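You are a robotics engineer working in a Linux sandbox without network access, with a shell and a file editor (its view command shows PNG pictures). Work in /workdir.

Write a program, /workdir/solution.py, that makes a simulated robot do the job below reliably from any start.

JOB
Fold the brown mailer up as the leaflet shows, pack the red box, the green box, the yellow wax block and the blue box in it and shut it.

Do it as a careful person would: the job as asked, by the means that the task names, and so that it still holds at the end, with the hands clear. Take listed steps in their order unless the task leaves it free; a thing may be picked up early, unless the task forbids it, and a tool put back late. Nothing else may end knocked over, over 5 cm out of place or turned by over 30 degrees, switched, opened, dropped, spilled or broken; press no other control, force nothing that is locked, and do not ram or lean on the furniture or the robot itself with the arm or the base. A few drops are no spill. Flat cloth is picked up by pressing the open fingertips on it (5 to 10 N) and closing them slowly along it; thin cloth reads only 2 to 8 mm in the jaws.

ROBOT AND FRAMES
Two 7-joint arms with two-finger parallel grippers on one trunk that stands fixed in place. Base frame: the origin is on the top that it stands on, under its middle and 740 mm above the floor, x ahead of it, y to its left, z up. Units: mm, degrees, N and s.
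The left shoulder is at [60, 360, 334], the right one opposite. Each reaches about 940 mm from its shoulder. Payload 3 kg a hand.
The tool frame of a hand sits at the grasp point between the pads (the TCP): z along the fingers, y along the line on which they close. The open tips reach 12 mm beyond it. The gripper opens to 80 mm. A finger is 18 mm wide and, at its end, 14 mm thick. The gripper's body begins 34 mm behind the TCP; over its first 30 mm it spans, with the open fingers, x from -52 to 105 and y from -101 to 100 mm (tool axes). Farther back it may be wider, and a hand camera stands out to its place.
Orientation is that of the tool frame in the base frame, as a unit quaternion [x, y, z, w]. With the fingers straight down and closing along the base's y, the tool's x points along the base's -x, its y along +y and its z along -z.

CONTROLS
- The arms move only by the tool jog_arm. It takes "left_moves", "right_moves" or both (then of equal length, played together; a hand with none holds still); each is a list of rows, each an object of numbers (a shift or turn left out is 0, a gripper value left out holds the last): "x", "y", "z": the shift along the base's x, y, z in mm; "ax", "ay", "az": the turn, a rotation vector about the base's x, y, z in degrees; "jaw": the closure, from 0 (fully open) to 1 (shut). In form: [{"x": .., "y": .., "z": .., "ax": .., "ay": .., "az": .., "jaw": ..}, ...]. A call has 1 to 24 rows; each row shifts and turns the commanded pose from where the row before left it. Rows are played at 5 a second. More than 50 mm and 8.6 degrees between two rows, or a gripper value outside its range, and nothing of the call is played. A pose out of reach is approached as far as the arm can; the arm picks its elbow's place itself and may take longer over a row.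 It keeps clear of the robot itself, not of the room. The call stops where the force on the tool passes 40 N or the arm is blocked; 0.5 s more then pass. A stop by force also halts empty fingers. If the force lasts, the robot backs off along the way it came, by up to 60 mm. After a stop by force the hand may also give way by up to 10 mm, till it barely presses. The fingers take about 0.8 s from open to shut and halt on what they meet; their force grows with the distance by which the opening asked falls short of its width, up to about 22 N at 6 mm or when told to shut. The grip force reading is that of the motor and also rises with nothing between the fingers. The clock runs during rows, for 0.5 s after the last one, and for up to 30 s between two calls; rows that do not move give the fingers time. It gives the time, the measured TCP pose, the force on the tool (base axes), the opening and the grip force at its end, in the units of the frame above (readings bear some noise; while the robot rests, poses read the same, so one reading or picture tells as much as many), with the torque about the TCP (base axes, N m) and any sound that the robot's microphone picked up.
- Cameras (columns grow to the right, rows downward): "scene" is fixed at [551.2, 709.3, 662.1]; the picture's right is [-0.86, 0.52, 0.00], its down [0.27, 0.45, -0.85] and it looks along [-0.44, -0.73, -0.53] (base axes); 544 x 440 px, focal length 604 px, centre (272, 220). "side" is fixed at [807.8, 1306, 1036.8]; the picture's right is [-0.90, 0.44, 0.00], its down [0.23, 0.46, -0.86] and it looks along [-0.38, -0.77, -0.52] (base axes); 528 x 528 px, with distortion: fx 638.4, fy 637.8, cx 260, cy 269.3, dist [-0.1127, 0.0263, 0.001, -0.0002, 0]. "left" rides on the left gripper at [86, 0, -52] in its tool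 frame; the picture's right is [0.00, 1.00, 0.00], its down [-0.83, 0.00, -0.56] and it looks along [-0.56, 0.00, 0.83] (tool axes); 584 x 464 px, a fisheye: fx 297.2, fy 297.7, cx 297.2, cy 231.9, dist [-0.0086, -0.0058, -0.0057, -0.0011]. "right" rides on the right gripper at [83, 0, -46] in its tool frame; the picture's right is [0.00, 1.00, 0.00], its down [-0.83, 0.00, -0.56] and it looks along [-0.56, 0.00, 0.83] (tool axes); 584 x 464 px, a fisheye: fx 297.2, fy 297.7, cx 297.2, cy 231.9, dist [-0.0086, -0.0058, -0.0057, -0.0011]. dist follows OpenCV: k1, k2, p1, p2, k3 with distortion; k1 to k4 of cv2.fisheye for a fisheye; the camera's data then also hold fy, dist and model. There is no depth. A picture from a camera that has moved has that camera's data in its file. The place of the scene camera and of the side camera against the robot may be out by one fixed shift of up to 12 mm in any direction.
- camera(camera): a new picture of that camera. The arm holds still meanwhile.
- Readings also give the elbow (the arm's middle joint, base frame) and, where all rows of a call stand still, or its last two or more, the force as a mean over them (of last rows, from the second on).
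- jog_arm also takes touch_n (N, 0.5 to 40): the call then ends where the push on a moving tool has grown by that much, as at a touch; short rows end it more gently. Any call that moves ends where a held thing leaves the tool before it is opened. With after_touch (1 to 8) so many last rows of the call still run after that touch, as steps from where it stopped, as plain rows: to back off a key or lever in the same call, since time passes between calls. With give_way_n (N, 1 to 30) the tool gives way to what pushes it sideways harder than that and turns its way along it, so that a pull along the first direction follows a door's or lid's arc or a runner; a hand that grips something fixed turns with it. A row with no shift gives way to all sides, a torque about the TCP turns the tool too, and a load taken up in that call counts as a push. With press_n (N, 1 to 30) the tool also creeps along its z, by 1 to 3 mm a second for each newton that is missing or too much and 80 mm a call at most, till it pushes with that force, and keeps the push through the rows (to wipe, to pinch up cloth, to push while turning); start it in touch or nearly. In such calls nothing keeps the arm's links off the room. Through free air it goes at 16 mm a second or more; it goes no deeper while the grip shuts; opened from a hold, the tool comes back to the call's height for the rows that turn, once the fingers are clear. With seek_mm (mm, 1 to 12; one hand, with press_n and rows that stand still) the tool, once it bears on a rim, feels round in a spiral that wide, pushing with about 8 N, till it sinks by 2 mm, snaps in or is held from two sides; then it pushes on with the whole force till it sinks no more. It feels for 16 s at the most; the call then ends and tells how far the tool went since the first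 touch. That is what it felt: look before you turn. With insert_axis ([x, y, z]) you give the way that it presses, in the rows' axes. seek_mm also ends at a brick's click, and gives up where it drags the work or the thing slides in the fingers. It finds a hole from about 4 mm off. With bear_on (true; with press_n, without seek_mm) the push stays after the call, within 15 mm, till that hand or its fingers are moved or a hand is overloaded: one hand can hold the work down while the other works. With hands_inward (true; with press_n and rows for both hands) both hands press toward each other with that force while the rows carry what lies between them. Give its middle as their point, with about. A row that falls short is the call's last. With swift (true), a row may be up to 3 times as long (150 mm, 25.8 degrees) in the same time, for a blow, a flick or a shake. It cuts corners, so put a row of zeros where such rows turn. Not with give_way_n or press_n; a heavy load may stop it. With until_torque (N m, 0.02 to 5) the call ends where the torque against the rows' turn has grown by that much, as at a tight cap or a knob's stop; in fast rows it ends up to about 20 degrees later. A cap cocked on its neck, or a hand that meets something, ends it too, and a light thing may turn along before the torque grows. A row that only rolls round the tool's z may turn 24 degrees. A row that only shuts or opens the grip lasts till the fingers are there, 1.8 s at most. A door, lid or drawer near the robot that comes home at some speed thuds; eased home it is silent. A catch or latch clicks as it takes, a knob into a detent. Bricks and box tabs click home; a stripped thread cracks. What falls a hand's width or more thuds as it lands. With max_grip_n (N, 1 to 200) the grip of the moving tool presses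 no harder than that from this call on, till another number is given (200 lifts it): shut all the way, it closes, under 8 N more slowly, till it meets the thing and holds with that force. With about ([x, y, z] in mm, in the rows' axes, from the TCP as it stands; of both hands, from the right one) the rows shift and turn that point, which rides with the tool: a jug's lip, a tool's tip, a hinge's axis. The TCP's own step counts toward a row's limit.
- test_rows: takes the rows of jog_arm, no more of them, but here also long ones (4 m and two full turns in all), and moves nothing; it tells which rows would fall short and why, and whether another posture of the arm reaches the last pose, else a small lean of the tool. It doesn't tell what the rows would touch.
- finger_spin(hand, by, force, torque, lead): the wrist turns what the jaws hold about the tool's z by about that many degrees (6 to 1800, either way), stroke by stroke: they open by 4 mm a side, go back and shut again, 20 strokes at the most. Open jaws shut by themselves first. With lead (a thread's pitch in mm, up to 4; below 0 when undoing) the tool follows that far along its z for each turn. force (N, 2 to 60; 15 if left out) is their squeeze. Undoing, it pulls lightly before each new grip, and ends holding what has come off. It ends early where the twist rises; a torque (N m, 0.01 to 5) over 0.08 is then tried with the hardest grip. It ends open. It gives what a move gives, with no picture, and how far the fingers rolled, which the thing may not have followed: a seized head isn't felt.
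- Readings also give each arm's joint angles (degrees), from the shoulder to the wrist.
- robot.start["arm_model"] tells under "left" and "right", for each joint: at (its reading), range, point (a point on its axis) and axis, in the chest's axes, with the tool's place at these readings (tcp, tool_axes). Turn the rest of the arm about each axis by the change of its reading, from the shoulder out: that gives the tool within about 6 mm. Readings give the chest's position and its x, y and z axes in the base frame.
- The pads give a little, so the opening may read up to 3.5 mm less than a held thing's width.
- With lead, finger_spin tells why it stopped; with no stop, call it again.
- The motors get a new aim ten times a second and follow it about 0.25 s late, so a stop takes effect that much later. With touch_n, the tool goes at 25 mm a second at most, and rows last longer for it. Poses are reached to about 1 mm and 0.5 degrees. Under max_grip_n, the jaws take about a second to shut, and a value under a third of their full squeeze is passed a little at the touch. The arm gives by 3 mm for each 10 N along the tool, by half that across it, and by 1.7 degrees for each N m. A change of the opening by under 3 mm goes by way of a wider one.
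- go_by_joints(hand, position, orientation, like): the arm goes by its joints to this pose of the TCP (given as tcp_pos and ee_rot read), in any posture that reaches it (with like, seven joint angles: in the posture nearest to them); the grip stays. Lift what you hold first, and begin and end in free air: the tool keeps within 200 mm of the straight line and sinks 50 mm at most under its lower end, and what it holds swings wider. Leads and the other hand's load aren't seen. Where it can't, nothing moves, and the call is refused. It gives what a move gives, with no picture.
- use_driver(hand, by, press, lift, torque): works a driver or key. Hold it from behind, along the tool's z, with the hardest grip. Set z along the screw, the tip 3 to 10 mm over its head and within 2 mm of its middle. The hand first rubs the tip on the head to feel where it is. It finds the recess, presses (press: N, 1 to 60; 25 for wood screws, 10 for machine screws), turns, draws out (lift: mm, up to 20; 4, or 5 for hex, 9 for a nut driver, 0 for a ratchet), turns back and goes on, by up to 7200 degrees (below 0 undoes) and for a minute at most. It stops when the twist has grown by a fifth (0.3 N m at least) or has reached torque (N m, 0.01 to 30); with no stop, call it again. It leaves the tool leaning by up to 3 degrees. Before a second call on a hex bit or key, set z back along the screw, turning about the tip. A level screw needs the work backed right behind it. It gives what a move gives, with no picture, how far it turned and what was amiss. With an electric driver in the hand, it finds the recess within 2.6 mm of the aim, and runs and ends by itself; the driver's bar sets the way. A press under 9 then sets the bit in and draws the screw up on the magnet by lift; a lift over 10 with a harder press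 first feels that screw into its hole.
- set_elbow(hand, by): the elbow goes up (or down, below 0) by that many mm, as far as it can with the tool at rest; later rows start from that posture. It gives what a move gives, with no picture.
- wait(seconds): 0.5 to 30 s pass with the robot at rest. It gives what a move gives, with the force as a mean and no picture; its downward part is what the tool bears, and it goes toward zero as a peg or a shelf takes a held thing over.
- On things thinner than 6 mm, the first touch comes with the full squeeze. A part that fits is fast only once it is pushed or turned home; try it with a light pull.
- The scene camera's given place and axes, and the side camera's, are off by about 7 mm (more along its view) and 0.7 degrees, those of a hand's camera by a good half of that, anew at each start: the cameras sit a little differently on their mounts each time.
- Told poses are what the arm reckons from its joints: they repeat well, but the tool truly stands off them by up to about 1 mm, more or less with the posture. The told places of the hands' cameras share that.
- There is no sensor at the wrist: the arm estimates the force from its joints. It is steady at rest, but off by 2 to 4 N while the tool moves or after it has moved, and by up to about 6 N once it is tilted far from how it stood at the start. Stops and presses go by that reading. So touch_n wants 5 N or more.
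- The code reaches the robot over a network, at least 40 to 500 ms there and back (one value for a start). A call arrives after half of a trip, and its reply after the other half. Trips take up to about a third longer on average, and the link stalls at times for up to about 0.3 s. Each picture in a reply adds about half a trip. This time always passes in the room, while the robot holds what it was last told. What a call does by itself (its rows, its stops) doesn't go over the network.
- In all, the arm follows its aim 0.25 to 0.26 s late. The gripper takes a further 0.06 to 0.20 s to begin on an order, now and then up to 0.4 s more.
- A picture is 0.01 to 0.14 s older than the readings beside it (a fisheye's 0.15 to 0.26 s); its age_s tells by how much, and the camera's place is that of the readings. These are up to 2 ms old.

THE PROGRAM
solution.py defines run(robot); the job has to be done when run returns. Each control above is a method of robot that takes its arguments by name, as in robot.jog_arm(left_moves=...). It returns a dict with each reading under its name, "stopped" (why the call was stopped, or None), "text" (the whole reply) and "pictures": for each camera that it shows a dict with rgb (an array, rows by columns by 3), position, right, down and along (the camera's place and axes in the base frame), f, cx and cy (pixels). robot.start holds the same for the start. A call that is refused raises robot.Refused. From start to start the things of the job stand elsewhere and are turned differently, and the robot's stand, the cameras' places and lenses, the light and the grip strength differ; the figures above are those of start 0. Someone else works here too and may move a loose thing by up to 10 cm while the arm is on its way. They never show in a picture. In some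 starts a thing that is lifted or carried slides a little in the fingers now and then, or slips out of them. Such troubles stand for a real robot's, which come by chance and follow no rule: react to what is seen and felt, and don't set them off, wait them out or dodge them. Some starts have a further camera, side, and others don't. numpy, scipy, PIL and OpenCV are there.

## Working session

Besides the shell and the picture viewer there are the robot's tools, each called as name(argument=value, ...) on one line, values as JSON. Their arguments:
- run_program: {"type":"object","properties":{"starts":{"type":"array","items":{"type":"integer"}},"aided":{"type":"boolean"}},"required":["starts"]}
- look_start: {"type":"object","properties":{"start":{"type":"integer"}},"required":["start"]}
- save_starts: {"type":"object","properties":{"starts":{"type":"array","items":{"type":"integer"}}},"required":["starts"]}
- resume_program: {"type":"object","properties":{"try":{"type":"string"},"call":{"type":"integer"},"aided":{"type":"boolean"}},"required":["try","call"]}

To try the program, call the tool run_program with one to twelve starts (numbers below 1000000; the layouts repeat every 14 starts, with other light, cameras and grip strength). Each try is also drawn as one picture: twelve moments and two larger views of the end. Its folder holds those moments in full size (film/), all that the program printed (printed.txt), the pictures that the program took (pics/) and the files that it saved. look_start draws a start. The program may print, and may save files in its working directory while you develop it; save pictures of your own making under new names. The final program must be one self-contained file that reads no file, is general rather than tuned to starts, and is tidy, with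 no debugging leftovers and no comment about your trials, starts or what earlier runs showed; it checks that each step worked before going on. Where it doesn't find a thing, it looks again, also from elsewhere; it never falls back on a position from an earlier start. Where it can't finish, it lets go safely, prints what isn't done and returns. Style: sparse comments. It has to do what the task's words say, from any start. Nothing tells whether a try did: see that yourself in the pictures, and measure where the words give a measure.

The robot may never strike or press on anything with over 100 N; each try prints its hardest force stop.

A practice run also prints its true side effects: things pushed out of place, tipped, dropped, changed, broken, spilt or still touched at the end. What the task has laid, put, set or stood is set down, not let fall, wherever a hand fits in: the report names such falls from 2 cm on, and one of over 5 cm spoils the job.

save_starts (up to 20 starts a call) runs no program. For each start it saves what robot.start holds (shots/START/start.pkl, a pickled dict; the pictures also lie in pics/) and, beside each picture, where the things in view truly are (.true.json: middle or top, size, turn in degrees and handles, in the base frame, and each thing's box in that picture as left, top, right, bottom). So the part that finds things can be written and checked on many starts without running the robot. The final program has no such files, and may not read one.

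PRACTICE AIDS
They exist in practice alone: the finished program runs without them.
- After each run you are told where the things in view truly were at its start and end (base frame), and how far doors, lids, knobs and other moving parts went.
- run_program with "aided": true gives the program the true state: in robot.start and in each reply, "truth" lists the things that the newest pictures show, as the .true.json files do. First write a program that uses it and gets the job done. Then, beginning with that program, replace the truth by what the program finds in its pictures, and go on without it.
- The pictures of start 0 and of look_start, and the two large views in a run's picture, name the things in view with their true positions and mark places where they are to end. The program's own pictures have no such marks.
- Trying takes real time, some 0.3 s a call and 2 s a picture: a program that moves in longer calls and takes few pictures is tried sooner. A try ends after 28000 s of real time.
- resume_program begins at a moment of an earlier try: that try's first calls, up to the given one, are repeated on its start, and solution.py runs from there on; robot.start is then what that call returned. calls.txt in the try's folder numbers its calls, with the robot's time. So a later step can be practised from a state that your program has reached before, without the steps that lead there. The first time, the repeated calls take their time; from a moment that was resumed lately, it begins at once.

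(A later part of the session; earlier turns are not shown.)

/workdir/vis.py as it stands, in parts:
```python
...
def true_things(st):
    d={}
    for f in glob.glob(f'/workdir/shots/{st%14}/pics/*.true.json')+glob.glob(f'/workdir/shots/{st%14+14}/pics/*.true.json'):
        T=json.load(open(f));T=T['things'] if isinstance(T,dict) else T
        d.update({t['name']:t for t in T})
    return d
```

```bash
cd /workdir; cat sight.py vis.py
```

```text
import itertools
from functools import cached_property

from model import *


# ---------------------------------------------------------------- seeing

WAYS = 12


class View:
    """A hand camera's picture, with its edges by direction and the parts of it that the robot hides."""

    def __init__(self, picture, mount, balls):
        self.picture, self.mount, self.rgb = picture, mount, picture["rgb"]
        self.size = vec(*self.rgb.shape[1::-1])
        self.focal, self.centre = vec(picture["f"], picture.get("fy", picture["f"])), vec(picture["cx"], picture["cy"])
        self.angles = np.linspace(0, 1.25, 200)
        if picture.get("model") == "fisheye":
            self.radii = self.angles * np.polyval([*picture["dist"][::-1], 1], self.angles ** 2)
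        else:
            self.radii = np.tan(self.angles)
        self.mounted()
        self.find_edges()
        columns, rows = np.meshgrid(*(np.arange(2, n + 2, 4) for n in self.size))
        c, r = balls[0] - self.eye, balls[1] + 5
        c, r = (a[np.linalg.norm(c, axis=1) > r + 25] for a in (c, r))
        rays = self.rays(np.stack([columns, rows], -1))
        along = rays.astype(np.float32) @ c.T.astype(np.float32)
        hit = along > np.sqrt((c ** 2).sum(1) - r ** 2)
        self.depth = np.where(hit, along - r / 2, 1e4).min(-1) * (rays @ self.axes[:, 2] > cos(58))
        self.depth[[0, -1]] = self.depth[:, [0, -1]] = 0

    def mounted(self):
        """Applies the mount's error: a shift and a turn in the camera's own axes."""
        axes = np.array([self.picture[k] for k in ("right", "down", "along")]).T
        self.eye = self.picture["position"] + axes @ self.mount[:3]
        self.axes = axes @ Rot.from_rotvec(self.mount[3:], degrees=True).as_matrix()

    def find_edges(self):
        shade = np.log(cv2.GaussianBlur(self.rgb.astype(np.float32), (0, 0), 0.7) + 25)
        gx, gy = (cv2.Sobel(shade, -1, *d, scale=1 / 8) for d in ((1, 0), (0, 1)))
        slopes = []
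        for a in np.arange(WAYS) * 180 / WAYS:
            x, y = np.meshgrid(np.arange(-5, 6), np.arange(-5, 6))
            line = np.exp(-((x * cos(a) + y * sin(a)) / 0.6) ** 2 - ((y * cos(a) - x * sin(a)) / 3.5) ** 2)
            slope = cv2.filter2D(gx * float(cos(a)) + gy * float(sin(a)), -1, line / line.sum())
            slopes.append(np.sqrt((slope ** 2).mean(-1)))
        self.slopes = np.array(slopes)
        self.sure = self.slopes ** 2 / (self.slopes ** 2 + 0.022 ** 2) * (self.slopes / (self.slopes.max(0) + 1e-6)) ** 3
        self.blurred = {}

    def evidence(self, blur):
        if blur not in self.blurred:
            self.blurred[blur] = np.array([cv2.GaussianBlur(s, (0, 0), blur) - cv2.GaussianBlur(s, (0, 0), 2 * blur + 4)
                                           for s in self.sure]) * (0.8 + blur / 2)
        return self.blurred[blur]

    def project(self, points):
        p = (points - self.eye) @ self.axes
        r = np.hypot(p[..., 0], p[..., 1]) + 1e-9
        scale = np.interp(np.arctan2(r, p[..., 2]), self.angles, self.radii, right=9) / r
        return self.centre + self.focal * p[..., :2] * scale[..., None]

    def rays(self, pixels):
        p = (pixels - self.centre) / self.focal
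        angle = np.interp(np.linalg.norm(p, axis=-1), self.radii, self.angles)[..., None]
        return np.concatenate([unit(p) * np.sin(angle), np.cos(angle)], -1) @ self.axes.T

    def cells(self, pixels):
        column, row = np.moveaxis(np.clip(pixels + 0.5, 0, self.size - 1).astype(int), -1, 0)
        return row, column

    def shows(self, points):
        row, column = self.cells(self.project(points))
        return np.linalg.norm(points - self.eye, axis=-1) < self.depth[row // 4, column // 4]

    def lines(self, points, tangents):
        """Pixels, normals, direction classes and weights of short pieces of edge."""
        pixels = self.project(points)
        along = self.project(points + tangents) - pixels
        normals = unit(along[..., ::-1] * (1, -1))
        way = np.round(np.arctan2(normals[..., 1], normals[..., 0]) * WAYS / np.pi).astype(int) % WAYS
        return pixels, normals, way, np.minimum(np.linalg.norm(along, axis=-1), 1) * self.shows(points)

    def match(self, points, tangents, blur):
        """For each piece of edge, how well the picture bears it out, and its weight."""
        pixels, _, way, weight = self.lines(points, tangents)
        return self.evidence(blur)[(way, *self.cells(pixels))], weight

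    def snap(self, points, tangents, span):
        """The nearest strong edge across each piece: its pixel, normal and weight."""
        pixels, normals, way, weight = self.lines(points, tangents)
        offsets = np.arange(-2 * span - 1, 2 * span + 1.1, 0.5)
        x, y = np.moveaxis(pixels[:, None] + offsets[:, None] * normals[:, None], -1, 0)
        y = np.clip(y, 2, self.size[1] - 3) + way[:, None] * self.size[1]
        slope = cv2.remap(np.concatenate(self.slopes), x.astype(np.float32), y.astype(np.float32), cv2.INTER_CUBIC)
        left, middle, right = slope[:, :-2], slope[:, 1:-1], slope[:, 2:]
        merit = ((middle > left) & (middle >= right)) * middle ** 2 / (middle ** 2 + 0.025 ** 2)
        merit = merit * np.exp(-0.5 * (offsets[1:-1] / span) ** 2)
        best = np.arange(len(points)), merit.argmax(1)
        offset = offsets[1:-1][best[1]] + 0.25 * (right - left)[best] / np.maximum((2 * middle - left - right)[best], 1e-4)
        return pixels + np.clip(offset, offsets[0], offsets[-1])[:, None] * normals, normals, weight * merit[best]

    @cached_property
    def colours(self):
        """Masks by colour, judged against the bench's wood."""
        r, g, b = np.moveaxis(np.log(cv2.GaussianBlur(self.rgb.astype(np.float32), (0, 0), 1) + 6), -1, 0)
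        bench = np.mgrid[-60:300:8, -420:280:8, 0:1].reshape(3, -1).T
        wood = self.cells(self.project(bench[self.shows(bench)]))
        red, yellow, bright = (c - (np.median(c[wood]) if len(wood[0]) > 50 else np.median(c)) for c in (r - g, g - b, g))
        return {"red": (red > 0.22) & (yellow < 0.1), "green": (red < -0.3) & (yellow > -0.36),
                "blue": (yellow < -0.65) & (red > -0.9), "yellow": (yellow > 0.27) & (np.abs(red) < 0.2),
                "wood": (np.abs(yellow) < 0.17) & (np.abs(red) < 0.12), "white": (yellow < -0.17) & (np.abs(red + 0.12) < 0.15) & (bright > 0.2)}

    def coloured(self, colour, points):
        return self.colours[colour][self.cells(self.project(points))] & self.shows(points)


def blank_edges():
    """Short pieces of the blank's cuts, creases and slots: panel, point, tangent, and the cut face's normal."""
    rings, pieces = [np.array(panel[3], np.float32) for panel in PANELS.values()], []
    for k, (name, ring) in enumerate(zip(PANELS, rings)):
        for a, b in zip(ring, np.roll(ring, -1, 0)):
            n, t = max(1, round(np.linalg.norm(b - a) / 9)), unit(b - a)
            out = vec(t[1], -t[0])
            for p in a + np.outer((np.arange(n) + 0.5) / n, b - a):
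                if name == "front" and abs(p[0]) < 12 and out[1] < 0:
                    continue
                if not any(cv2.pointPolygonTest(other, tuple(p + 0.7 * out), False) > 0 for other in rings):
                    pieces += [(k, *p, w, *t, 0, *out, 0) for w in (CARD / 2, -CARD / 2)]
                    continue
                pieces.append((k, *p, -CARD / 2, *t, 0, 0, 0, 0))
                if name[0] != "rim":
                    pieces.append((k, *(p - 2 * out), CARD / 2, *t, 0, 0, 0, 0))
    pieces += [(0, s * u, e * v, CARD / 2, 0, 1, 0, 0, 0, 0)
               for s in (1, -1) for e in (1, -1) for u in (94.5, 99) for v in (24, 30, 37, 43)]
    pieces = np.array(pieces)
    return pieces[:, 0].astype(int), pieces[:, 1:4], pieces[:, 4:7], pieces[:, 7:]


EDGE_PANEL, EDGE_POINT, EDGE_TANGENT, EDGE_CUT = blank_edges()
PANEL_MAP = np.full((460, 500), -1, np.int32)
for k, panel in enumerate(PANELS.values()):
    cv2.fillPoly(PANEL_MAP, [np.round(np.add(panel[3], (250, 140))).astype(np.int32)], k)


def edges(box, eye=None):
    """The mailer's pieces of edge as points and tangents, and which of them it doesn't hide from the eye."""
    R, t = map(np.array, zip(*box.frames().values()))
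    points, tangents = (np.einsum("nij,nj->ni", R[EDGE_PANEL], a) for a in (EDGE_POINT, EDGE_TANGENT))
    points += t[EDGE_PANEL]
    if eye is None:
        return points, tangents, None
    eyes, ends = (eye - t)[:, None] @ R, (points - t[:, None]) @ R
    sight = unit(eyes[EDGE_PANEL, 0] - EDGE_POINT)
    facing = (sight[:, 2] * EDGE_POINT[:, 2] > 0) | ((sight * EDGE_CUT).sum(1) > 0.3)
    f = eyes[..., 2] / (eyes[..., 2] - ends[..., 2] + 1e-9)
    u, v = np.moveaxis(np.clip((eyes + f[..., None] * (ends - eyes))[..., :2] + (250.5, 140.5), 0, (499, 459)).astype(int), -1, 0)
    panels = np.arange(len(R))[:, None]
    hidden = ((PANEL_MAP[v, u] == panels) & (panels != EDGE_PANEL) & (f > 0) & (f < 1)).any(0)
    return points, tangents, facing & ~hidden


def score(box, views, blur):
    total = 0.0
    for view in views:
        points, tangents, seen = edges(box, view.eye)
        match, weight = view.match(points[seen], tangents[seen], blur)
        total += (match - 0.1) @ weight
    return total


def support(box, views, panels=PANELS):
    """How much of these panels' edges should show, and the share of that which does."""
    found, due = 0.0, 1e-6
    for view in views:
        points, tangents, seen = edges(box, view.eye)
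        seen &= np.array([name in panels for name in PANELS])[EDGE_PANEL]
        match, weight = view.match(points[seen], tangents[seen], 1)
        found, due = found + (match > 0.1) @ weight, due + weight.sum()
    return due, found / due


def refine(box, views, spans=(4, 3, 2, 1.5, 1, 1), loose=4.0, mounts=()):
    """Draws the mailer's place and bends, and the given camera mounts, onto the pictures' edges."""
    names = list(PANELS)[1:]
    start = np.r_[box.place, [box.angles[name] for name in names], np.zeros(6 * len(mounts))]
    spread = np.r_[20, 20, 8, [loose] * len(names), [2.5, 2.5, 6, 0.35, 0.35, 0.35] * len(mounts)]
    x = np.concatenate([start[:3 + len(names)], *mounts])

    def built(x):
        for mount, values in zip(mounts, x[3 + len(names):].reshape(-1, 6)):
            mount[:] = values
        for view in views if mounts else ():
            view.mounted()
        return Mailer(*x[:3], zip(names, x[3:]))

    def misses(x):
        points = edges(built(x))[0]
        return np.concatenate([((view.project(points[seen]) - pixels) * normals).sum(1) * np.sqrt(weight) / 2
                               for view, seen, pixels, normals, weight in marks] + [(x - start) / spread])

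    for span in spans:
        marks = []
        for view in views:
            points, tangents, seen = edges(built(x), view.eye)
            seen &= view.shows(points)
            if seen.any():
                marks.append((view, seen, *view.snap(points[seen], tangents[seen], span)))
        miss = misses(x)
        J = np.array([misses(x + step) - miss for step in 0.01 * np.eye(len(x))]).T / 0.01
        x = x - np.linalg.solve(J.T @ J, J.T @ miss)
    return built(x)


def search(box, views, reach, swing):
    """The likeliest places of the mailer within so many mm and degrees of this one."""
    shifts = np.array([(x, y, 0) for x in np.arange(-reach, reach + 1, 7.0) for y in np.arange(-reach, reach + 1, 7.0)])
    found = []
    for a in np.arange(-swing, swing + 1, 3.0):
        total = 0
        for view in views:
            points, tangents, seen = edges(box.put(box.place + (0, 0, a)), view.eye)
            seen = np.flatnonzero(seen & EDGE_CUT.any(1))[::3]
            match, weight = view.match(points[seen] + shifts[:, None], tangents[seen], 3)
            total = total + (match * weight).sum(1)
        found.append((total.max(), box.place + shifts[total.argmax()] + (0, 0, a)))
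    return [box.put(place) for _, place in sorted(found, key=lambda option: -option[0])[:4]]


def scan(box, views, ranges):
    """The best of all combinations of these bends."""
    return max((Mailer(*box.place, {**box.angles, **dict(zip(ranges, values))}) for values in itertools.product(*ranges.values())),
               key=lambda option: score(option, views, 2))


class Block:
    """A box that lies level."""

    def __init__(self, size, middle, yaw):
        self.size, self.middle, self.yaw = vec(*size), vec(*middle), yaw

    def outline(self, eye):
        """Points and tangents of the edges that face the eye, points on its top, and points just beside it."""
        R, half, axes = turn(2, self.yaw), self.size / 2, np.eye(3)
        eye, pieces, beside = (eye - self.middle) @ R, [], []
        for i, j, k in ((0, 1, 2), (1, 0, 2), (2, 0, 1)):
            for a, b in itertools.product((1, -1), repeat=2):
                line = np.outer(np.arange(4 - half[i], half[i] - 2, 6), axes[i]) + half * (a * axes[j] + b * axes[k])
                facing = int(a * eye[j] > half[j]) + int(b * eye[k] > half[k])
                pieces += [(*p, *axes[i]) for p in line if facing]
                beside += [p + 7 * a * axes[j] for p in line if facing == 1 and k == 2]
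        top = [half * (x, y, 1) for x in np.linspace(-0.9, 0.9, 9) for y in (-0.85, -0.3, 0.3, 0.85)]
        points, top, beside = (self.middle + np.array(a)[:, :3] @ R.T for a in (pieces, top, beside))
        return points, np.array(pieces)[:, 3:] @ R.T, top, beside

    def fit(self, view, colour, shifts=np.zeros((1, 3)), blur=1):
        """How well the picture's edges and colours bear it out at each of the shifts."""
        points, tangents, top, beside = self.outline(view.eye)
        match, weight = view.match(points + shifts[:, None], tangents, blur)
        merit = (match * weight).sum(1) / (weight.sum(1) + 0.15 * len(points))
        if colour:
            merit += (view.coloured(colour, top + shifts[:, None]).mean(1)
                      - 2 * view.coloured(colour, beside + shifts[:, None]).mean(1)) / 2
        return merit

    def refined(self, view):
        x = start = np.r_[self.middle, self.yaw]
        for span in (3, 2, 1.5, 1, 1):
            points, tangents = Block(self.size, x[:3], x[3]).outline(view.eye)[:2]
            pixels, normals, weight = view.snap(points, tangents, span)
            moves = [0, *np.eye(3), np.radians(np.cross(UP, points - x[:3]))]
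            miss, *J = (((view.project(points + move) - pixels) * normals).sum(1) * np.sqrt(weight) / 2 for move in moves)
            prior = 1 / vec(20, 20, 2, 10)
            J, miss = np.r_[(J - miss).T, np.diag(prior)], np.r_[miss, prior * (x - start)]
            x = x - np.linalg.solve(J.T @ J, J.T @ miss)
        return Block(self.size, x[:3], x[3])


def best_block(view, guesses, reach, colour=None):
    """The block that fits best within reach of the guesses, turned any way, and how well it fits."""
    shifts, found = np.mgrid[-reach:reach:4.0, -reach:reach:4.0, 0:1].reshape(3, -1).T, []
    for (size, middle), yaw in itertools.product(guesses, range(0, 180, 6)):
        merit = Block(size, middle, yaw).fit(view, colour, shifts, 2)
        found.append((merit.max(), Block(size, middle + shifts[merit.argmax()], yaw)))
    blocks = [block.refined(view) for _, block in sorted(found, key=lambda option: -option[0])[:6]]
    return max(((block.fit(view, colour)[0], block) for block in blocks), key=lambda option: option[0])


def find_good(view, name):
    """The thing of that name, lying flat or on its long side on the board or the bench, if it shows."""
    colour, (length, width, height), found = name.split()[0], GOODS[name], [(0.4, None)]
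    mask = view.colours[colour] & (cv2.resize(view.depth, view.rgb.shape[1::-1], interpolation=cv2.INTER_NEAREST) > 1e3)
    mask = cv2.morphologyEx(mask.astype(np.uint8), cv2.MORPH_CLOSE, np.ones((5, 5)))
    for contour in cv2.findContours(cv2.morphologyEx(mask, cv2.MORPH_OPEN, np.ones((3, 3))), cv2.RETR_EXTERNAL, cv2.CHAIN_APPROX_SIMPLE)[0]:
        rays = view.rays(cv2.convexHull(contour)[:, 0].astype(float))
        if rays[:, 2].max() > -0.35:
            continue
        ring = view.eye + rays * (20 - view.eye[2]) / rays[:, 2:]
        (x, y), sides, _ = cv2.minAreaRect(ring[:, :2].astype(np.float32))
        if 0.3 < np.prod(sides) / (length * width) < 3 and abs(y) < 340:
            guesses = [(size, vec(x, y, z + size[2] / 2)) for size in ((length, width, height), (length, height, width))
                       for z in (0, BOARD[2])]
            found.append(best_block(view, guesses, 20, colour))
    return max(found, key=lambda option: option[0])


def survey_bench(views):
    """Finds the foot of the leaflet if it stands ahead, else the bench's edge there."""
    points = np.moveaxis(np.mgrid[250:520:2, -450:300:2, 0:1][..., 0], 0, -1)
    white, wood = (np.any([view.coloured(colour, points) for view in views], 0).astype(np.uint8) for colour in ("white", "wood"))
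    for contour in cv2.findContours(cv2.morphologyEx(white, cv2.MORPH_CLOSE, np.ones((5, 5))), cv2.RETR_EXTERNAL, cv2.CHAIN_APPROX_SIMPLE)[0]:
        ring = points[tuple(cv2.approxPolyDP(cv2.convexHull(contour), 3, True)[:, 0, ::-1].T)]
        for a, b in zip(ring, np.roll(ring, -1, 0)):
            x, y, _ = (a + b) / 2
            if abs(b[1] - a[1]) > 330 and np.cross(b - a, ring.mean(0) - a)[2] * (b[1] - a[1]) < 0:
                Bench.leaflet, Bench.edge = (x, y, np.degrees(np.arctan((a[0] - b[0]) / (b[1] - a[1])))), 700.0
                return
    Bench.edge = np.median(points[np.cumsum(wood - 0.5, 0).argmax(0), 0, 0])
from dev import *
from sight import *
import pickle,cam
def allballs(q,gap):
    b=[bl(a,q[a],gap[a]) for a in (0,1)]+[(TRUNK_BALLS[:,:3],TRUNK_BALLS[:,3])]
    return tuple(np.concatenate(x) for x in zip(*b))
def draw(view,box,s=2,mask=True):
    im=cv2.resize(view.rgb,None,fx=s,fy=s,interpolation=cv2.INTER_CUBIC)
    if mask:
        m=cv2.resize((view.depth<2000).astype(np.uint8),im.shape[1::-1],interpolation=cv2.INTER_NEAREST)>0;im[m]=im[m]*(1,.8,1)
    if box:
        P,T,seen=edges(box,view.eye);seen&=view.shows(P);mt,w=view.match(P[seen],T[seen],1)
        for p,m in zip(view.project(P[seen]),mt): cv2.circle(im,tuple(np.round(((p+.5)*s-.5)*16).astype(int)),12,(0,255,0) if m>.1 else (255,0,0),-1,cv2.LINE_AA,4)
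    return im
import json,glob
def true_things(st):
    d={}
    for f in glob.glob(f'/workdir/shots/{st%14}/pics/*.true.json')+glob.glob(f'/workdir/shots/{st%14+14}/pics/*.true.json'):
        T=json.load(open(f));T=T['things'] if isinstance(T,dict) else T
        d.update({t['name']:t for t in T})
    return d
```

```bash
cd /workdir; cat dev.py mock.py m.sh s_all.py s_end.py s_fold.py solution.py mont.py; ls runs
```

```text
from model import *
import time
np.set_printoptions(precision=1,suppress=True,linewidth=200)
TN={'front wall':'front','back wall':'back','lid':'lid','tuck flap':'tuck'}
SN={'front ear':'front ear','back ear':'back ear','outer wall':'outer','wall top':'rim','inner wall':'inner','lid wing':'wing'}
QUIET=False
def key(n,mirror):
    n=n[13:]
    if n in TN: return TN[n]
    s,r=n.split(' ',1);return SN[r],(1 if s=='right' else -1)*(-1 if mirror else 1)
def short(k): return k if isinstance(k,str) else (k[0][0]+'e' if 'ear' in k[0] else k[0])+'+-'[k[1]<0]
def angs(a): return ' '.join(f'{short(k)}={v:.0f}' for k,v in a.items() if abs(v)>1.5 and not (QUIET and not isinstance(k,str) and k[0]!='wing'))
class Spy:
    """logs odd reply lines, keeps the newest truth"""
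    def __init__(s,r): s._r=r;s.start=r.start;s.Refused=r.Refused;s.truth=r.start.get('truth');s.n=0;s.last=r.start
    def __getattr__(s,m):
        def f(**k):
            s.n+=1
            try: r=getattr(s._r,m)(**k)
            except s.Refused as e: print('  !refused',s.n,m,str(e)[:200],*[np.round(k[x]) for x in ('position','like') if x in k],s.last.get(k.get('hand','')+'_joint angles'));raise
            s.last=r
            if r.get('truth') is not None: s.truth=r['truth']
            ex=[l.split('; the commanded')[0].replace(' (the readings are from after the stop)','').replace('the force on the tool passed its limit','force')[:170] for l in r['text'].split('\n') if not l.startswith(('t:','left_','right_','left joints','right joints','chest','stops so','taken')) and 'as was asked' not in l]
            if ex: print('  !',s.n,m,ex)
            if m=='go_by_joints':
                d=np.abs(np.array(r[k['hand']+'_joint angles'])-k['like']).max()
                if d>15: print('  !posture off',s.n,np.array(k['like']).round(),r[k['hand']+'_joint angles'])
            return r
        return f
def begin(robot,mirror=False):
    r=Spy(robot)
    if 'left_tcp_pos' not in r.start: r.start=r.wait(seconds=.5)
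    return Arms(r,mirror)
def truth(A,tag='',cams=('side',),M=None):
    for c in cams: A.picture(c)
    T=A.robot.truth;T=T['things'] if isinstance(T,dict) else T;mir=A.flip[1]<0
    t=[t for t in T if t['name']=='brown mailer'][0]
    a={key(t['name'],mir):t['now'] for t in T if 'now' in t and 'mailer' in t['name']};a={k:a[k] for k in PANELS if k in a}
    ref=M.place[2] if M else 90
    m=Mailer(t['centre'][0],t['centre'][1]*A.flip[1],(wrap((180-t['yaw'] if mir else t['yaw'])-ref)+ref),{**(M.angles if M else {}),**a})
    if tag is not None: print(f'#{A.robot.n}',tag,m.place,f"z{t['centre'][2]:.0f} tilt{t['tilt']}" if t['tilt'] or t['centre'][2]>2 else '',angs(a))
    return m
def show(A,arm,tag='',M=None):
    p=A.pose(arm)[0];print(f'#{A.robot.n}',tag,'NF'[arm],'t',A.reading['t'],M.local(p) if M else p,'err',p-A.aim[arm][0],'F',A.force(arm),'q',A.joints(arm).round().astype(int),'gap',A.gap(arm))
def best(arm,path,others=None,things=None):
    w=postures(arm,path,others,things)
    return (round(w[0][0]),w[0][1][0].round().astype(int),w[0][1][-1].round().astype(int)) if w else None

def start(robot,mir=None):
    if mir is None:
        T=robot.start['truth'];T=T['things'] if isinstance(T,dict) else T
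        mir=[t for t in T if t['name']=='brown mailer'][0]['centre'][1]>0
    return begin(robot,mir)
HB=[((-21,-100,-50),(21,100,-35)),((-31,-100,-100),(31,100,-50)),((-52,-19,-85),(-25,19,-46)),((72,-21,-78),(108,21,-40)),((-44,-44,-200),(44,44,-100)),((30,-8,-98),(75,8,-66))]
def handgap(pose,P,fingers=False):
    p,R,g=pose;L=(P-p)@R;B=list(HB)
    if fingers: B=[b for s in (1,-1) for b in (((-9,s*g/2,-8),(9,s*(g/2+14),12)),((-10,s*g/2,-34),(10,s*(g/2+26),-16)))]
    d=[]
    for a,b in B:
        lo,hi=np.minimum(a,b),np.maximum(a,b);e=np.maximum(lo-L,L-hi)
        d.append((np.linalg.norm(np.maximum(e,0),axis=1)+np.minimum(e.max(1),0)).min())
    return min(d)
def handpts(pose):
    p,R,g=pose;o=[]
    for a,b in HB:
        ax=[np.linspace(x,y,int(abs(y-x)/12)+2) for x,y in zip(a,b)]
        o.append(np.stack(np.meshgrid(*ax),-1).reshape(-1,3))
    return np.concatenate(o)@R.T+p
def near(pose,M,lim=10):
    s=''
    for n in PANELS:
        P=M.cloud([n]);a,b=handgap(pose,P),handgap(pose,P,True)
        if a<lim: s+=f' {short(n)}:{a:.0f}'
        if b<lim/2: s+=f' f/{short(n)}:{b:.0f}'
    z=handpts(pose)[:,2].min()
    return s+(f' table:{z:.0f}' if z<lim+5 else '')
PARKQ=np.array([-10,0,0,135,0,45,-10.])
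def bl(arm,q,g=80):
    c,r,_=body(arm,np.array(q,float)[None],g);return c[0],r
def pair(M,harm,hpath,wpath,things=None):
    h=postures(harm,M.path(hpath),None,things)
    if not h: return (-99,'no holder')
    out=[]
    for room,tr in h[:12:3]:
        w=postures(1-harm,M.path(wpath),bl(harm,tr[-1],hpath[-1][2]),things)
        if w: out.append((round(min(room,w[0][0])),round(room),tr[-1].round().astype(int),w[0][1][0].round().astype(int),w[0][1][-1].round().astype(int)))
    return max(out,key=lambda o:o[0]) if out else (-99,'no worker')
def devjob(robot,mir=None,angles={},yaw=65):
    import job
    class D(job.Job):
        def look(s,tag='',*a,**k):
            s.box=truth(s.arms,tag,('side' if 'side' in robot.start.get('pictures',['side']) or not robot.start.get('pictures') else 'scene',),s.box or Mailer(0,0,yaw,angles))
        def show(s,arm,tag=''): show(s.arms,arm,tag,s.box)
        seen={}
        def find(s,name):
            T=s.arms.robot.truth;T=T['things'] if isinstance(T,dict) else T
            s.seen.update({t['name']:t for t in T});t=s.seen[name]
            return vec(*t['centre'][:2],t['foot_top_z'][1])*s.arms.flip,(t['yaw']*s.arms.flip[1])%180
    import os;setenv(int(os.getcwd().split('start')[1].split('_')[0].split('/')[0])%14)
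    j=D(start(robot,mir));j.look('start')
    return j
ROWS={0:(179,-.01),1:(145,.03),2:(210,-.18),3:(196,-.06),4:(212,-.05),5:(154,.13),6:(165,.11),7:(197,.03),8:(187,-.06),9:(205,-.12),10:(188,-.06),11:(184,.14),12:(198,-.16),13:(188,0)}
def setenv(L):
    Bench.leaflet={1:(451.5,-161.7,1),4:(427,-63,-11),12:(413,-130,15)}.get(L,(900,0,0));Bench.board=(ROWS[L][0]-76,ROWS[L][1])
"""kinematics-only stand-in for the robot (canonical frame)"""
from dev import *
class Mock:
    class Refused(Exception): pass
    def __init__(s,q=None):
        s.q=[np.array(a,float) for a in (q or ([9,13,4,110,-1,57,14],[5,3,1,122,0,55,6]))];s.g=[80,80];s.t=0;s.n=0;s.start=s.r();s.low=(99,0)
    def r(s,stop=None):
        d={'stopped':stop,'text':'','t':round(s.t,1)}
        for a,n in enumerate(('right','left')):
            p,R=tool_pose(a,s.q[a]);d.update({n+'_tcp_pos':p,n+'_ee_rot':Rot.from_matrix(R).as_quat(),n+'_joint angles':s.q[a],n+'_finger_gap':max(s.g[a],2.),n+'_ft_force':np.zeros(3)})
        return d
    def camera(s,camera): return {'pictures':{camera:dict.fromkeys(('position','right','down','along'),(0,0,0))}}
    def wait(s,seconds): s.t+=seconds;s.n+=1;return s.r()
    def go_by_joints(s,hand,position,orientation,like): s.q[hand=='left']=np.array(like);s.t+=3;s.n+=1;return s.r()
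    def jog_arm(s,left_moves=None,right_moves=None,touch_n=None,**k):
        if left_moves and right_moves:
            for l,r in zip(left_moves,right_moves): s.jog_arm(left_moves=[l]);s.jog_arm(right_moves=[r]);s.n-=2;s.t-=1.8
            s.n+=1;return s.r()
        s.n+=1;s.t+=.8;a=int(left_moves is not None);rows=left_moves or right_moves;p,R=tool_pose(a,s.q[a]);low=99;sl=99
        if touch_n: rows=rows[:len(rows)//2]
        for r in rows:
            p=p+vec(r['x'],r['y'],r['z']);R=Rot.from_rotvec([r['ax'],r['ay'],r['az']],degrees=True).as_matrix()@R
            q,ok=solve(a,p,R,s.q[a][None],20);s.q[a]=q[0];s.g[a]=80*(1-r['jaw']);s.t+=.2
            if not ok[0]: print('  MOCK unreachable',s.n,'NF'[a],p,q[0].round());break
            low=min(low,clearance(a,q,s.g[a],bl(1-a,s.q[1-a],s.g[1-a]))[0]);sl=min(sl,np.minimum(q-LOW,HIGH-q).min())
        if low<5 or sl<1.5: print('  MOCK tight',s.n,'NF'[a],round(low),round(sl),p,s.q[a].round())
        return s.r('as was asked' if touch_n else None)
def mockjob(place,angles={},q=None):
    import job
    class D(job.Job):
        def look(s,tag='',a={},**k): s.box=Mailer(*s.box.place,{**s.box.angles,**a,**k})
        def show(s,arm,tag=''): show(s.arms,arm,tag,s.box)
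        def find(s,name): return vec(*{'r':(97,179,32),'g':(29,179,32),'y':(229,177,30),'b':(164,178,30)}[name[0]]),89
    j=D(Arms(Mock(q),False));j.box=Mailer(*place,angles);return j
def why(arm,q,gap,others=None):
    c,r,link=body(arm,q[None],gap);x,y,z=c[0].T;inner=link<=1
    return dict(trunk=gap_between(c[:,link>=2],r[link>=2],TRUNK_BALLS[:,:3],TRUNK_BALLS[:,3])[0].round(),self=gap_between(c[:,link>=4],r[link>=4],c[:,inner],r[inner])[0].round(),
      other=gap_between(c,r,*others)[0].round() if others else 99,leaf=(Bench.room(c[0])-r+5).min().round(),slack=np.minimum(q-LOW,HIGH-q).min().round())
import core
_p=core.postures
def _lp(arm,path,others=None,things=None,hint=None):
    w=_p(arm,path,others,things,hint)
    if hint is None: return w
    if not w: print('  MOCK plan','NF'[arm],path[-1][0],"none");return w
    r,t=w[0];ws=[why(arm,q,path[-1][2],others) for q in t];m={k:(int(min(x[k] for x in ws)),int(np.argmin([x[k] for x in ws]))) for k in ws[0]}
    print('  MOCK plan','NF'[arm],path[-1][0].round(),'room',round(r),t[0].round().astype(int),t[-1].round().astype(int),len(t),{k:v for k,v in m.items() if v[0]<(6 if k=='slack' else 20)})
    return w
core.postures=_lp
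_r=core.route
def _lr(*a):
    t=time.time();w=_r(*a)
    if w is None or len(w)>1: print('  MOCK route',w and len(w),round(time.time()-t,1),clearance(a[0],np.array([a[1],a[2]]),*a[3:6]))
    return w
core.route=_lr
python3 ${1:-solution.py} 2>&1 | grep -a -v '^    ' | cut -c1-190| awk '{ if ($0 ~ /MOCK plan/) {c++; if (c<=2) print; else l=$0} else {if(c>2) print "   ..."c l; c=0; print}}'
import sys;sys.path.insert(0,'/workdir')
from dev import *
from job import *
def work(j):
    for a in (NEAR,FAR): j.arms.shift(a,vec(0,0,120),speed=200)
    j.park(NEAR)
    j.drag(245,-165)
    if MOCK: j.box=Mailer(240,-167,87)
    j.front_wall()
    j.park(NEAR)
    j.steer(FAR,vec(225,-130,222),[(vec(-25,-HALF_V,50),hand(a),0) for a in (0,180)])
    j.release(FAR)
    j.back_wall()
    j.steer(FAR,vec(245,-125,190),[(vec(u,-HALF_V,50),hand(a),0) for u in (-25,) for a in (0,180)])
    j.ears(1);j.side_up(1)
    j.ears(-1);j.side_up(-1)
    j.roll(-1,True)
MOCK=False
def run(robot):
    try: work(devjob(robot,False))
    except Failed as e: print('FAILED',e)
if __name__=='__main__':
    from mock import *
    MOCK=True;setenv(0)
    j=mockjob((240,-167,87));t=time.time()
    try: work(j)
    except Failed as e: print('FAILED',e)
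    print(j.arms.reading['t'],j.arms.robot.n,time.time()-t)
import sys;sys.path.insert(0,'/workdir')
from dev import *
from job import *
def work(j):
    A=j.arms
    j.second_roll();j.turn_round()
    for n in GOODS: j.pack(n)
    j.bend_tuck();j.wings_in();j.shut()
MOCK=False
def run(robot):
    try: work(devjob(robot,False,{'lid':-12,('outer',1):45,('front ear',1):85}))
    except Failed as e: print('FAILED',e)
if __name__=='__main__':
    from mock import *
    setenv(0);MOCK=True
    a={'front':87,'back':84,'lid':-12,('outer',1):45,('outer',-1):90,('rim',-1):90,('inner',-1):90}
    for s in (1,-1): a.update({('front ear',s):88,('back ear',s):88})
    j=mockjob((289,-81,97),a,[[2,-38,-24,161,-18,55,-187],[10,-39,1,164,0,55,-169]]);t=time.time()
    try: work(j)
    except Failed as e: print('FAILED',e)
    print(j.arms.reading['t'],j.arms.robot.n,time.time()-t)
import sys;sys.path.insert(0,'/workdir')
from dev import *
from job import *
def work(j,put=lambda *a,**k:0):
    A=j.arms
    for a in (NEAR,FAR): A.shift(a,vec(0,0,120),speed=200)
    j.park(NEAR)
    if j.box.place[2]>0:
        j.drag(245,-165);put(245,-165,j.box.place[2])
        j.front_wall();j.look('rest');put(*j.box.place,front=78);j.park(NEAR)
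        j.steer(FAR,j.pinch('front',30,-112),[(215,-158,a) for a in (110,150,190,230,270)]);j.show(FAR);j.release(FAR);j.look('turned');put(215,-158,-90,front=78)
        j.back_wall(True)
    else:
        j.drag(74,-150,8);put(74,-150,j.box.place[2])
        j.back_wall(False);put(74,-150,j.box.place[2],back=40)
        j.drag(180,-165);put(180,-165,j.box.place[2],back=40)
        j.back_wall(True);put(180,-165,j.box.place[2],back=78)
        j.steer(FAR,moved(j.pinch('tuck',0,290),vec(0,-15,0)),[(165,-185,-65),(158,-190,-40),(158,-190,-15),(158,-190,10),(175,-182,30),(215,-175,50),(240,-175,70),(245,-175,90)]);j.show(FAR);j.release(FAR);j.look('turned')
        put(245,-175,90,back=78)
        j.front_wall();j.look('rest')
def run(robot):
    try: work(devjob(robot))
    except Failed as e: print('FAILED',e)
if __name__=='__main__':
    from mock import *
    import job
    d=job.Job.drag
    def drag(s,x,y,*a,**k):
        s.look=lambda *a:setattr(s,'box',Mailer(x,y,s.box.place[2],s.box.angles));d(s,x,y,*a,**k);del s.look
    job.Job.drag=drag
    def put(*a,**k): j.box=Mailer(*a,k);print('PUT',np.array(a))
    for p in ((142,-195,87),(134,-179,-99)):
        Bench.ahead,Bench.skew=(600,0) if p[2]>0 else (439,.194)
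        j=mockjob(p);work(j,put);print(j.arms.reading['t'],j.arms.robot.n)
import sys;sys.path.insert(0,'/workdir')
from dev import *
from job import *
import pickle
def work(j):
    A=j.arms;log=[]
    def snap(arm):
        A.wait(.5);p=A.picture(arm);log.append(dict(arm=arm,pic=p,q=[A.joints(a) for a in (0,1)],gap=[A.gap(a) for a in (0,1)],pose=[A.pose(a) for a in (0,1)],place=j.box.place))
    A.together([[raised(A.aim[a],410-A.aim[a][0][2])] for a in (0,1)],speed=200)
    for a in (NEAR,FAR): A.approach(a,[(vec(300,190 if a else -190,400),hand(0),80)])
    for a in (NEAR,FAR): snap(a)
    for a in (NEAR,FAR):
        A.approach(1-a,[(vec(370,-480 if a else 480,400),hand(0),80)])
        for h in (0,60,180) if a==NEAR else (0,90,180):
            try: A.approach(a,*[[(vec(x,y,z)+50*heading(h),hand(h),80)] for x,y,z in ((170,-130,220),(200,-90,240),(230,-60,260))]);snap(a)
            except Failed as e: print(a,h,e)
    pickle.dump(log,open('log.pkl','wb'))
def run(robot):
    try: work(devjob(robot))
    except Failed as e: print('FAILED',e)
if __name__=='__main__':
    from mock import *
    setenv(4)
    j=mockjob((50,-169,-96));t=time.time()
    try: work(j)
    except Failed as e: print('FAILED',e)
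    print(j.arms.reading['t'],j.arms.robot.n,time.time()-t)
import sys,cv2,numpy as np
# mont.py out cols x0,y0,x1,y1 scale files...
out,cols,box,sc=sys.argv[1],int(sys.argv[2]),sys.argv[3],float(sys.argv[4]);ims=[]
for f in sys.argv[5:]:
    a=cv2.imread(f)
    if box!='-': x0,y0,x1,y1=map(int,box.split(','));a=a[y0:y1,x0:x1]
    ims.append(cv2.resize(a,None,fx=sc,fy=sc,interpolation=cv2.INTER_AREA if sc<1 else cv2.INTER_CUBIC))
h,w=max(a.shape[0] for a in ims),max(a.shape[1] for a in ims);S=np.zeros((h*((len(ims)+cols-1)//cols),w*cols,3),np.uint8)
for i,a in enumerate(ims): S[i//cols*h:i//cols*h+a.shape[0],i%cols*w:i%cols*w+a.shape[1]]=a
cv2.imwrite(out,S)
003_start4
004_start10
005_start10
006_start10
007_start10
008_start10
009_start10
010_start10
011_start10
012_start10
013_start0
013_start17
013_start2
014_start9
015_start9
016_start9
017_start9
018_start9
019_start9
020_start9
021_start9
022_start9
023_start0
023_start4
024_start0
024_start4
025_start0
026_start0
026_start4
027_start0
028_start0
029_start0
029_start4
030_start0
030_start4
031_start0
032_start0
033_start0
034_start0
035_start0
036_start0
037_start0
038_start0
039_start0
040_start0
041_start0
042_start0
043_start0
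044_start0
045_start0
046_start0
047_start0
048_start0
049_start0
050_start0
051_start0
052_start0
053_start0
054_start0
055_start0
056_start0
057_start0
058_start0
059_start0
060_start0
061_start15
061_start16
061_start18
061_start20
061_start25
061_start26
```

```bash
cd /workdir; df -h . | tail -1; ls runs/061_start15 runs/061_start15/pics | head -40; cat runs/060_start0/printed.txt | tail -40; python3 - <<'E'
from vis import *
for L in range(14):
    T=true_things(L)
    print(L,[(n[0],T[n]['centre'][:2],T[n]['yaw'],T[n].get('size')) for n in GOODS if n in T])
print([ (k,v) for k,v in true_things(4).items() if 'mailer' not in k][:8])
E
```

```text
/dev/vda        252G  2.1G   80G   3% /
runs/061_start15:
calls.txt
film
film.png
log.pkl
pics
printed.txt
solution.py

runs/061_start15/pics:
000_left.json
000_left.png
000_right.json
000_right.png
000_scene.json
000_scene.png
000_side.json
000_side.png
001_side.json
001_side.png
010_left.json
010_left.png
012_right.json
012_right.png
018_left.json
018_left.png
022_left.json
022_left.png
026_left.json
026_left.png
034_right.json
034_right.png
038_right.json
038_right.png
041_right.json
041_right.png
#1 start [228. -35. 278.]  lid=23 tuck=60 wing+=79 wing-=80
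#8 tuck 1 [228. -35. 278.]  front=86 back=91 lid=23 tuck=61 wing+=79 wing-=80
#8  N t 716.3 [  0.   18.2 164.2] err [0.3 0.  0.1] F [2.  2.1 1.3] q [ 47   8   1 137  28  75 -68] gap 74.9
#11 tuck 2 [213. -37. 278.]  front=86 back=91 lid=23 tuck=94 wing+=79 wing-=80
#11  N t 718.6 [  0.6  12.  151.3] err [ 0.7 -0.4  1. ] F [2.8 3.9 1.3] q [ 50   0   4 148  26  57 -63] gap 74.4
#14 tuck 3 [193. -39. 278.]  front=86 back=91 lid=31 tuck=106 wing+=83 wing-=85
#14  N t 721.3 [  0.2   0.9 136.3] err [2.  0.9 4.4] F [1.8 2.3 9.6] q [ 54  -7  10 159  23  38 -53] gap 72.5
#17 tuck 4 [180. -41. 278.]  front=86 back=91 lid=47 tuck=121 wing+=88 wing-=88
#17  N t 723.1 [ -0.5  -9.9 117.2] err [0.8 0.4 1.3] F [ 3.4 -1.2  4.5] q [ 54  -8  19 168   7  20 -31] gap 58.4
#20 tuck 5 [170. -43. 278.]  front=86 back=91 lid=57 tuck=121 wing+=88 wing-=88
#20  N t 724.7 [ -0.2 -18.9 105.7] err [ 0.8 -0.3  2.5] F [ 3.1 -1.5  5.8] q [ 43  -7  32 170 -20  13  -4] gap 57.2
#23 tuck 6 [162. -44. 278.]  front=86 back=91 lid=68 tuck=118 wing+=88 wing-=88
#23  N t 726.9 [  0.2 -25.9  91.3] err [0.8 0.  1.2] F [1.7 0.  4.8] q [ 29  -3  44 168 -58  15  32] gap 57.8
#26 tuck 7 [152. -45. 278.]  front=86 back=91 lid=74 tuck=99 wing+=88 wing-=89
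#26  N t 728.6 [  0.3 -35.   93.6] err [0.7 0.2 1.1] F [1.4 2.  3.4] q [ 54  -5  28 171  10  13 -26] gap 79.8
#29 tuck 8 [143. -47. 277.]  front=86 back=91 lid=83 tuck=95 wing+=89 wing-=89
#29  N t 730.0 [  0.2 -37.6  84.2] err [ 0.6 -0.2  1.3] F [3.7 0.6 3.5] q [ 53  -2  30 171   6  10 -20] gap 80.0
#33 pressed [143. -47. 277.]  front=86 back=91 lid=91 tuck=89 wing+=89 wing-=89
#33  N t 743.8 [  0.4 -37.5  76.1] err [-0.1  0.3  0.3] F [0.7 0.7 3.4] q [ 52   0  29 171  -1   9 -16] gap 79.8
#37 shut [143. -47. 277.]  back=91 wing-=89
#39 shut [143. -47. 277.]  back=91 wing-=89
0 [('r', [97.0, 179.0], 89.0, [105.0, 36.0, 20.0]), ('g', [29.0, 179.0], 89.0, [66.0, 34.0, 20.0]), ('y', [229.0, 177.0], 89.0, [60.0, 35.0, 18.0]), ('b', [164.0, 178.0], 89.0, [52.0, 30.0, 18.0])]
1 [('r', [200.0, -151.0], -92.0, [105.0, 36.0, 20.0]), ('g', [268.0, -153.0], -92.0, [66.0, 34.0, 20.0]), ('y', [68.0, -147.0], -92.0, [60.0, 35.0, 18.0]), ('b', [133.0, -149.0], -92.0, [52.0, 30.0, 18.0])]
2 [('r', [69.0, 198.0], 80.0, [105.0, 36.0, 20.0]), ('g', [2.0, 210.0], 80.0, [66.0, 34.0, 20.0]), ('y', [199.0, 175.0], 80.0, [60.0, 35.0, 18.0]), ('b', [135.0, 187.0], 80.0, [52.0, 30.0, 18.0])]
3 [('r', [93.0, 191.0], 87.0, [105.0, 36.0, 20.0]), ('g', [25.0, 194.0], 87.0, [66.0, 34.0, 20.0]), ('y', [225.0, 183.0], 87.0, [60.0, 35.0, 18.0]), ('b', [160.0, 187.0], 87.0, [52.0, 30.0, 18.0])]
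4 [('r', [141.0, -206.0], -87.0, [105.0, 36.0, 20.0]), ('g', [209.0, -203.0], -87.0, [66.0, 34.0, 20.0]), ('y', [10.0, -212.0], -87.0, [60.0, 35.0, 18.0]), ('b', [74.0, -209.0], -87.0, [52.0, 30.0, 18.0])]
5 [('r', [79.0, 164.0], 97.0, [105.0, 36.0, 20.0]), ('g', [11.0, 155.0], 97.0, [66.0, 34.0, 20.0]), ('y', [210.0, 181.0], 97.0, [60.0, 35.0, 18.0]), ('b', [145.0, 172.0], 97.0, [52.0, 30.0, 18.0])]
6 [('r', [73.0, 173.0], 96.0, [105.0, 36.0, 20.0]), ('g', [6.0, 166.0], 96.0, [66.0, 34.0, 20.0]), ('y', [204.0, 187.0], 96.0, [60.0, 35.0, 18.0]), ('b', [140.0, 181.0], 96.0, [52.0, 30.0, 18.0])]
7 [('r', [67.0, 198.0], 91.0, [105.0, 36.0, 20.0]), ('g', [0.0, 197.0], 91.0, [66.0, 34.0, 20.0]), ('y', [199.0, 202.0], 91.0, [60.0, 35.0, 18.0]), ('b', [134.0, 200.0], 91.0, [52.0, 30.0, 18.0])]
8 [('r', [85.0, 181.0], 86.0, [105.0, 36.0, 20.0]), ('g', [17.0, 186.0], 86.0, [66.0, 34.0, 20.0]), ('y', [216.0, 173.0], 86.0, [60.0, 35.0, 18.0]), ('b', [152.0, 177.0], 86.0, [52.0, 30.0, 18.0])]
9 [('r', [72.0, 197.0], 83.0, [105.0, 36.0, 20.0]), ('g', [4.0, 205.0], 83.0, [66.0, 34.0, 20.0]), ('y', [203.0, 181.0], 83.0, [60.0, 35.0, 18.0]), ('b', [138.0, 189.0], 83.0, [52.0, 30.0, 18.0])]
10 [('r', [92.0, 183.0], 87.0, [105.0, 36.0, 20.0]), ('g', [25.0, 187.0], 87.0, [66.0, 34.0, 20.0]), ('y', [224.0, 175.0], 87.0, [60.0, 35.0, 18.0]), ('b', [159.0, 179.0], 87.0, [52.0, 30.0, 18.0])]
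11 [('r', [65.0, 193.0], 98.0, [105.0, 36.0, 20.0]), ('g', [-3.0, 183.0], 98.0, [66.0, 34.0, 20.0]), ('y', [195.0, 211.0], 98.0, [60.0, 35.0, 18.0]), ('b', [131.0, 202.0], 98.0, [52.0, 30.0, 18.0])]
12 [('r', [151.0, -174.0], -81.0, [105.0, 36.0, 20.0]), ('g', [218.0, -163.0], -81.0, [66.0, 34.0, 20.0]), ('y', [21.0, -195.0], -81.0, [60.0, 35.0, 18.0]), ('b', [85.0, -184.0], -81.0, [52.0, 30.0, 18.0])]
13 [('r', [73.0, 188.0], 90.0, [105.0, 36.0, 20.0]), ('g', [5.0, 188.0], 90.0, [66.0, 34.0, 20.0]), ('y', [205.0, 187.0], 90.0, [60.0, 35.0, 18.0]), ('b', [140.0, 188.0], 90.0, [52.0, 30.0, 18.0])]
[('red box', {'name': 'red box', 'centre': [141.0, -206.0, 22.0], 'size': [105.0, 36.0, 20.0], 'yaw': -87.0, 'tilt': 0, 'foot_top_z': [12.0, 32.0]}), ('green box', {'name': 'green box', 'centre': [209.0, -203.0, 22.0], 'size': [66.0, 34.0, 20.0], 'yaw': -87.0, 'tilt': 0, 'foot_top_z': [12.0, 32.0], 'box': [124, -76, 203, -29]}), ('yellow wax block', {'name': 'yellow wax block', 'centre': [10.0, -212.0, 21.0], 'size': [60.0, 35.0, 18.0], 'yaw': -87.0, 'tilt': 0, 'foot_top_z': [12.0, 30.0]}), ('blue box', {'name': 'blue box', 'centre': [74.0, -209.0, 21.0], 'size': [52.0, 30.0, 18.0], 'yaw': -87.0, 'tilt': 0, 'foot_top_z': [12.0, 30.0]}), ('yellow cloth', {'name': 'yellow cloth', 'centre': [338.0, -612.0, 13.0], 'corners': [[241.0, -547.0, 3.0], [246.0, -716.0, 1.0], [433.0, -652.0, 31.0], [432.0, -559.0, 1.0]], 'top_z': 52.0, 'own_corners': [[389.0, -664.0, 5.0], [432.0, -559.0, 1.0], [262.0, -519.0, 1.0], [246.0, -716.0, 1.0]], 'lies_open': 0.4, 'box': [-21, 13, 54, 153]}), ('teal t-shirt', {'name': 'teal t-shirt', 'centre': [426.0, -388.0, 35.0], 'corners': [[326.0, -360.0, 6.0], [363.0, -490.0, 7.0], [511.0, -426.0, 10.0], [494.0, -279.0, 4.0]], 'top_z': 128.0, 'own_corners':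 [[431.0, -307.0, 2.0], [449.0, -383.0, 1.0], [328.0, -404.0, 1.0], [499.0, -327.0, 3.0]], 'lies_open': 0.17, 'neck': [374.0, -480.0, 2.0], 'box': [-2, 12, 161, 182]}), ('red towel', {'name': 'red towel', 'centre': [125.0, -609.0, 19.0], 'corners': [[29.0, -660.0, 18.0], [209.0, -694.0, 6.0], [141.0, -504.0, 13.0], [54.0, -528.0, 3.0]], 'top_z': 58.0, 'own_corners': [[29.0, -660.0, 18.0], [54.0, -528.0, 3.0], [64.0, -531.0, 18.0], [149.0, -681.0, 41.0]], 'lies_open': 0.29})]
```

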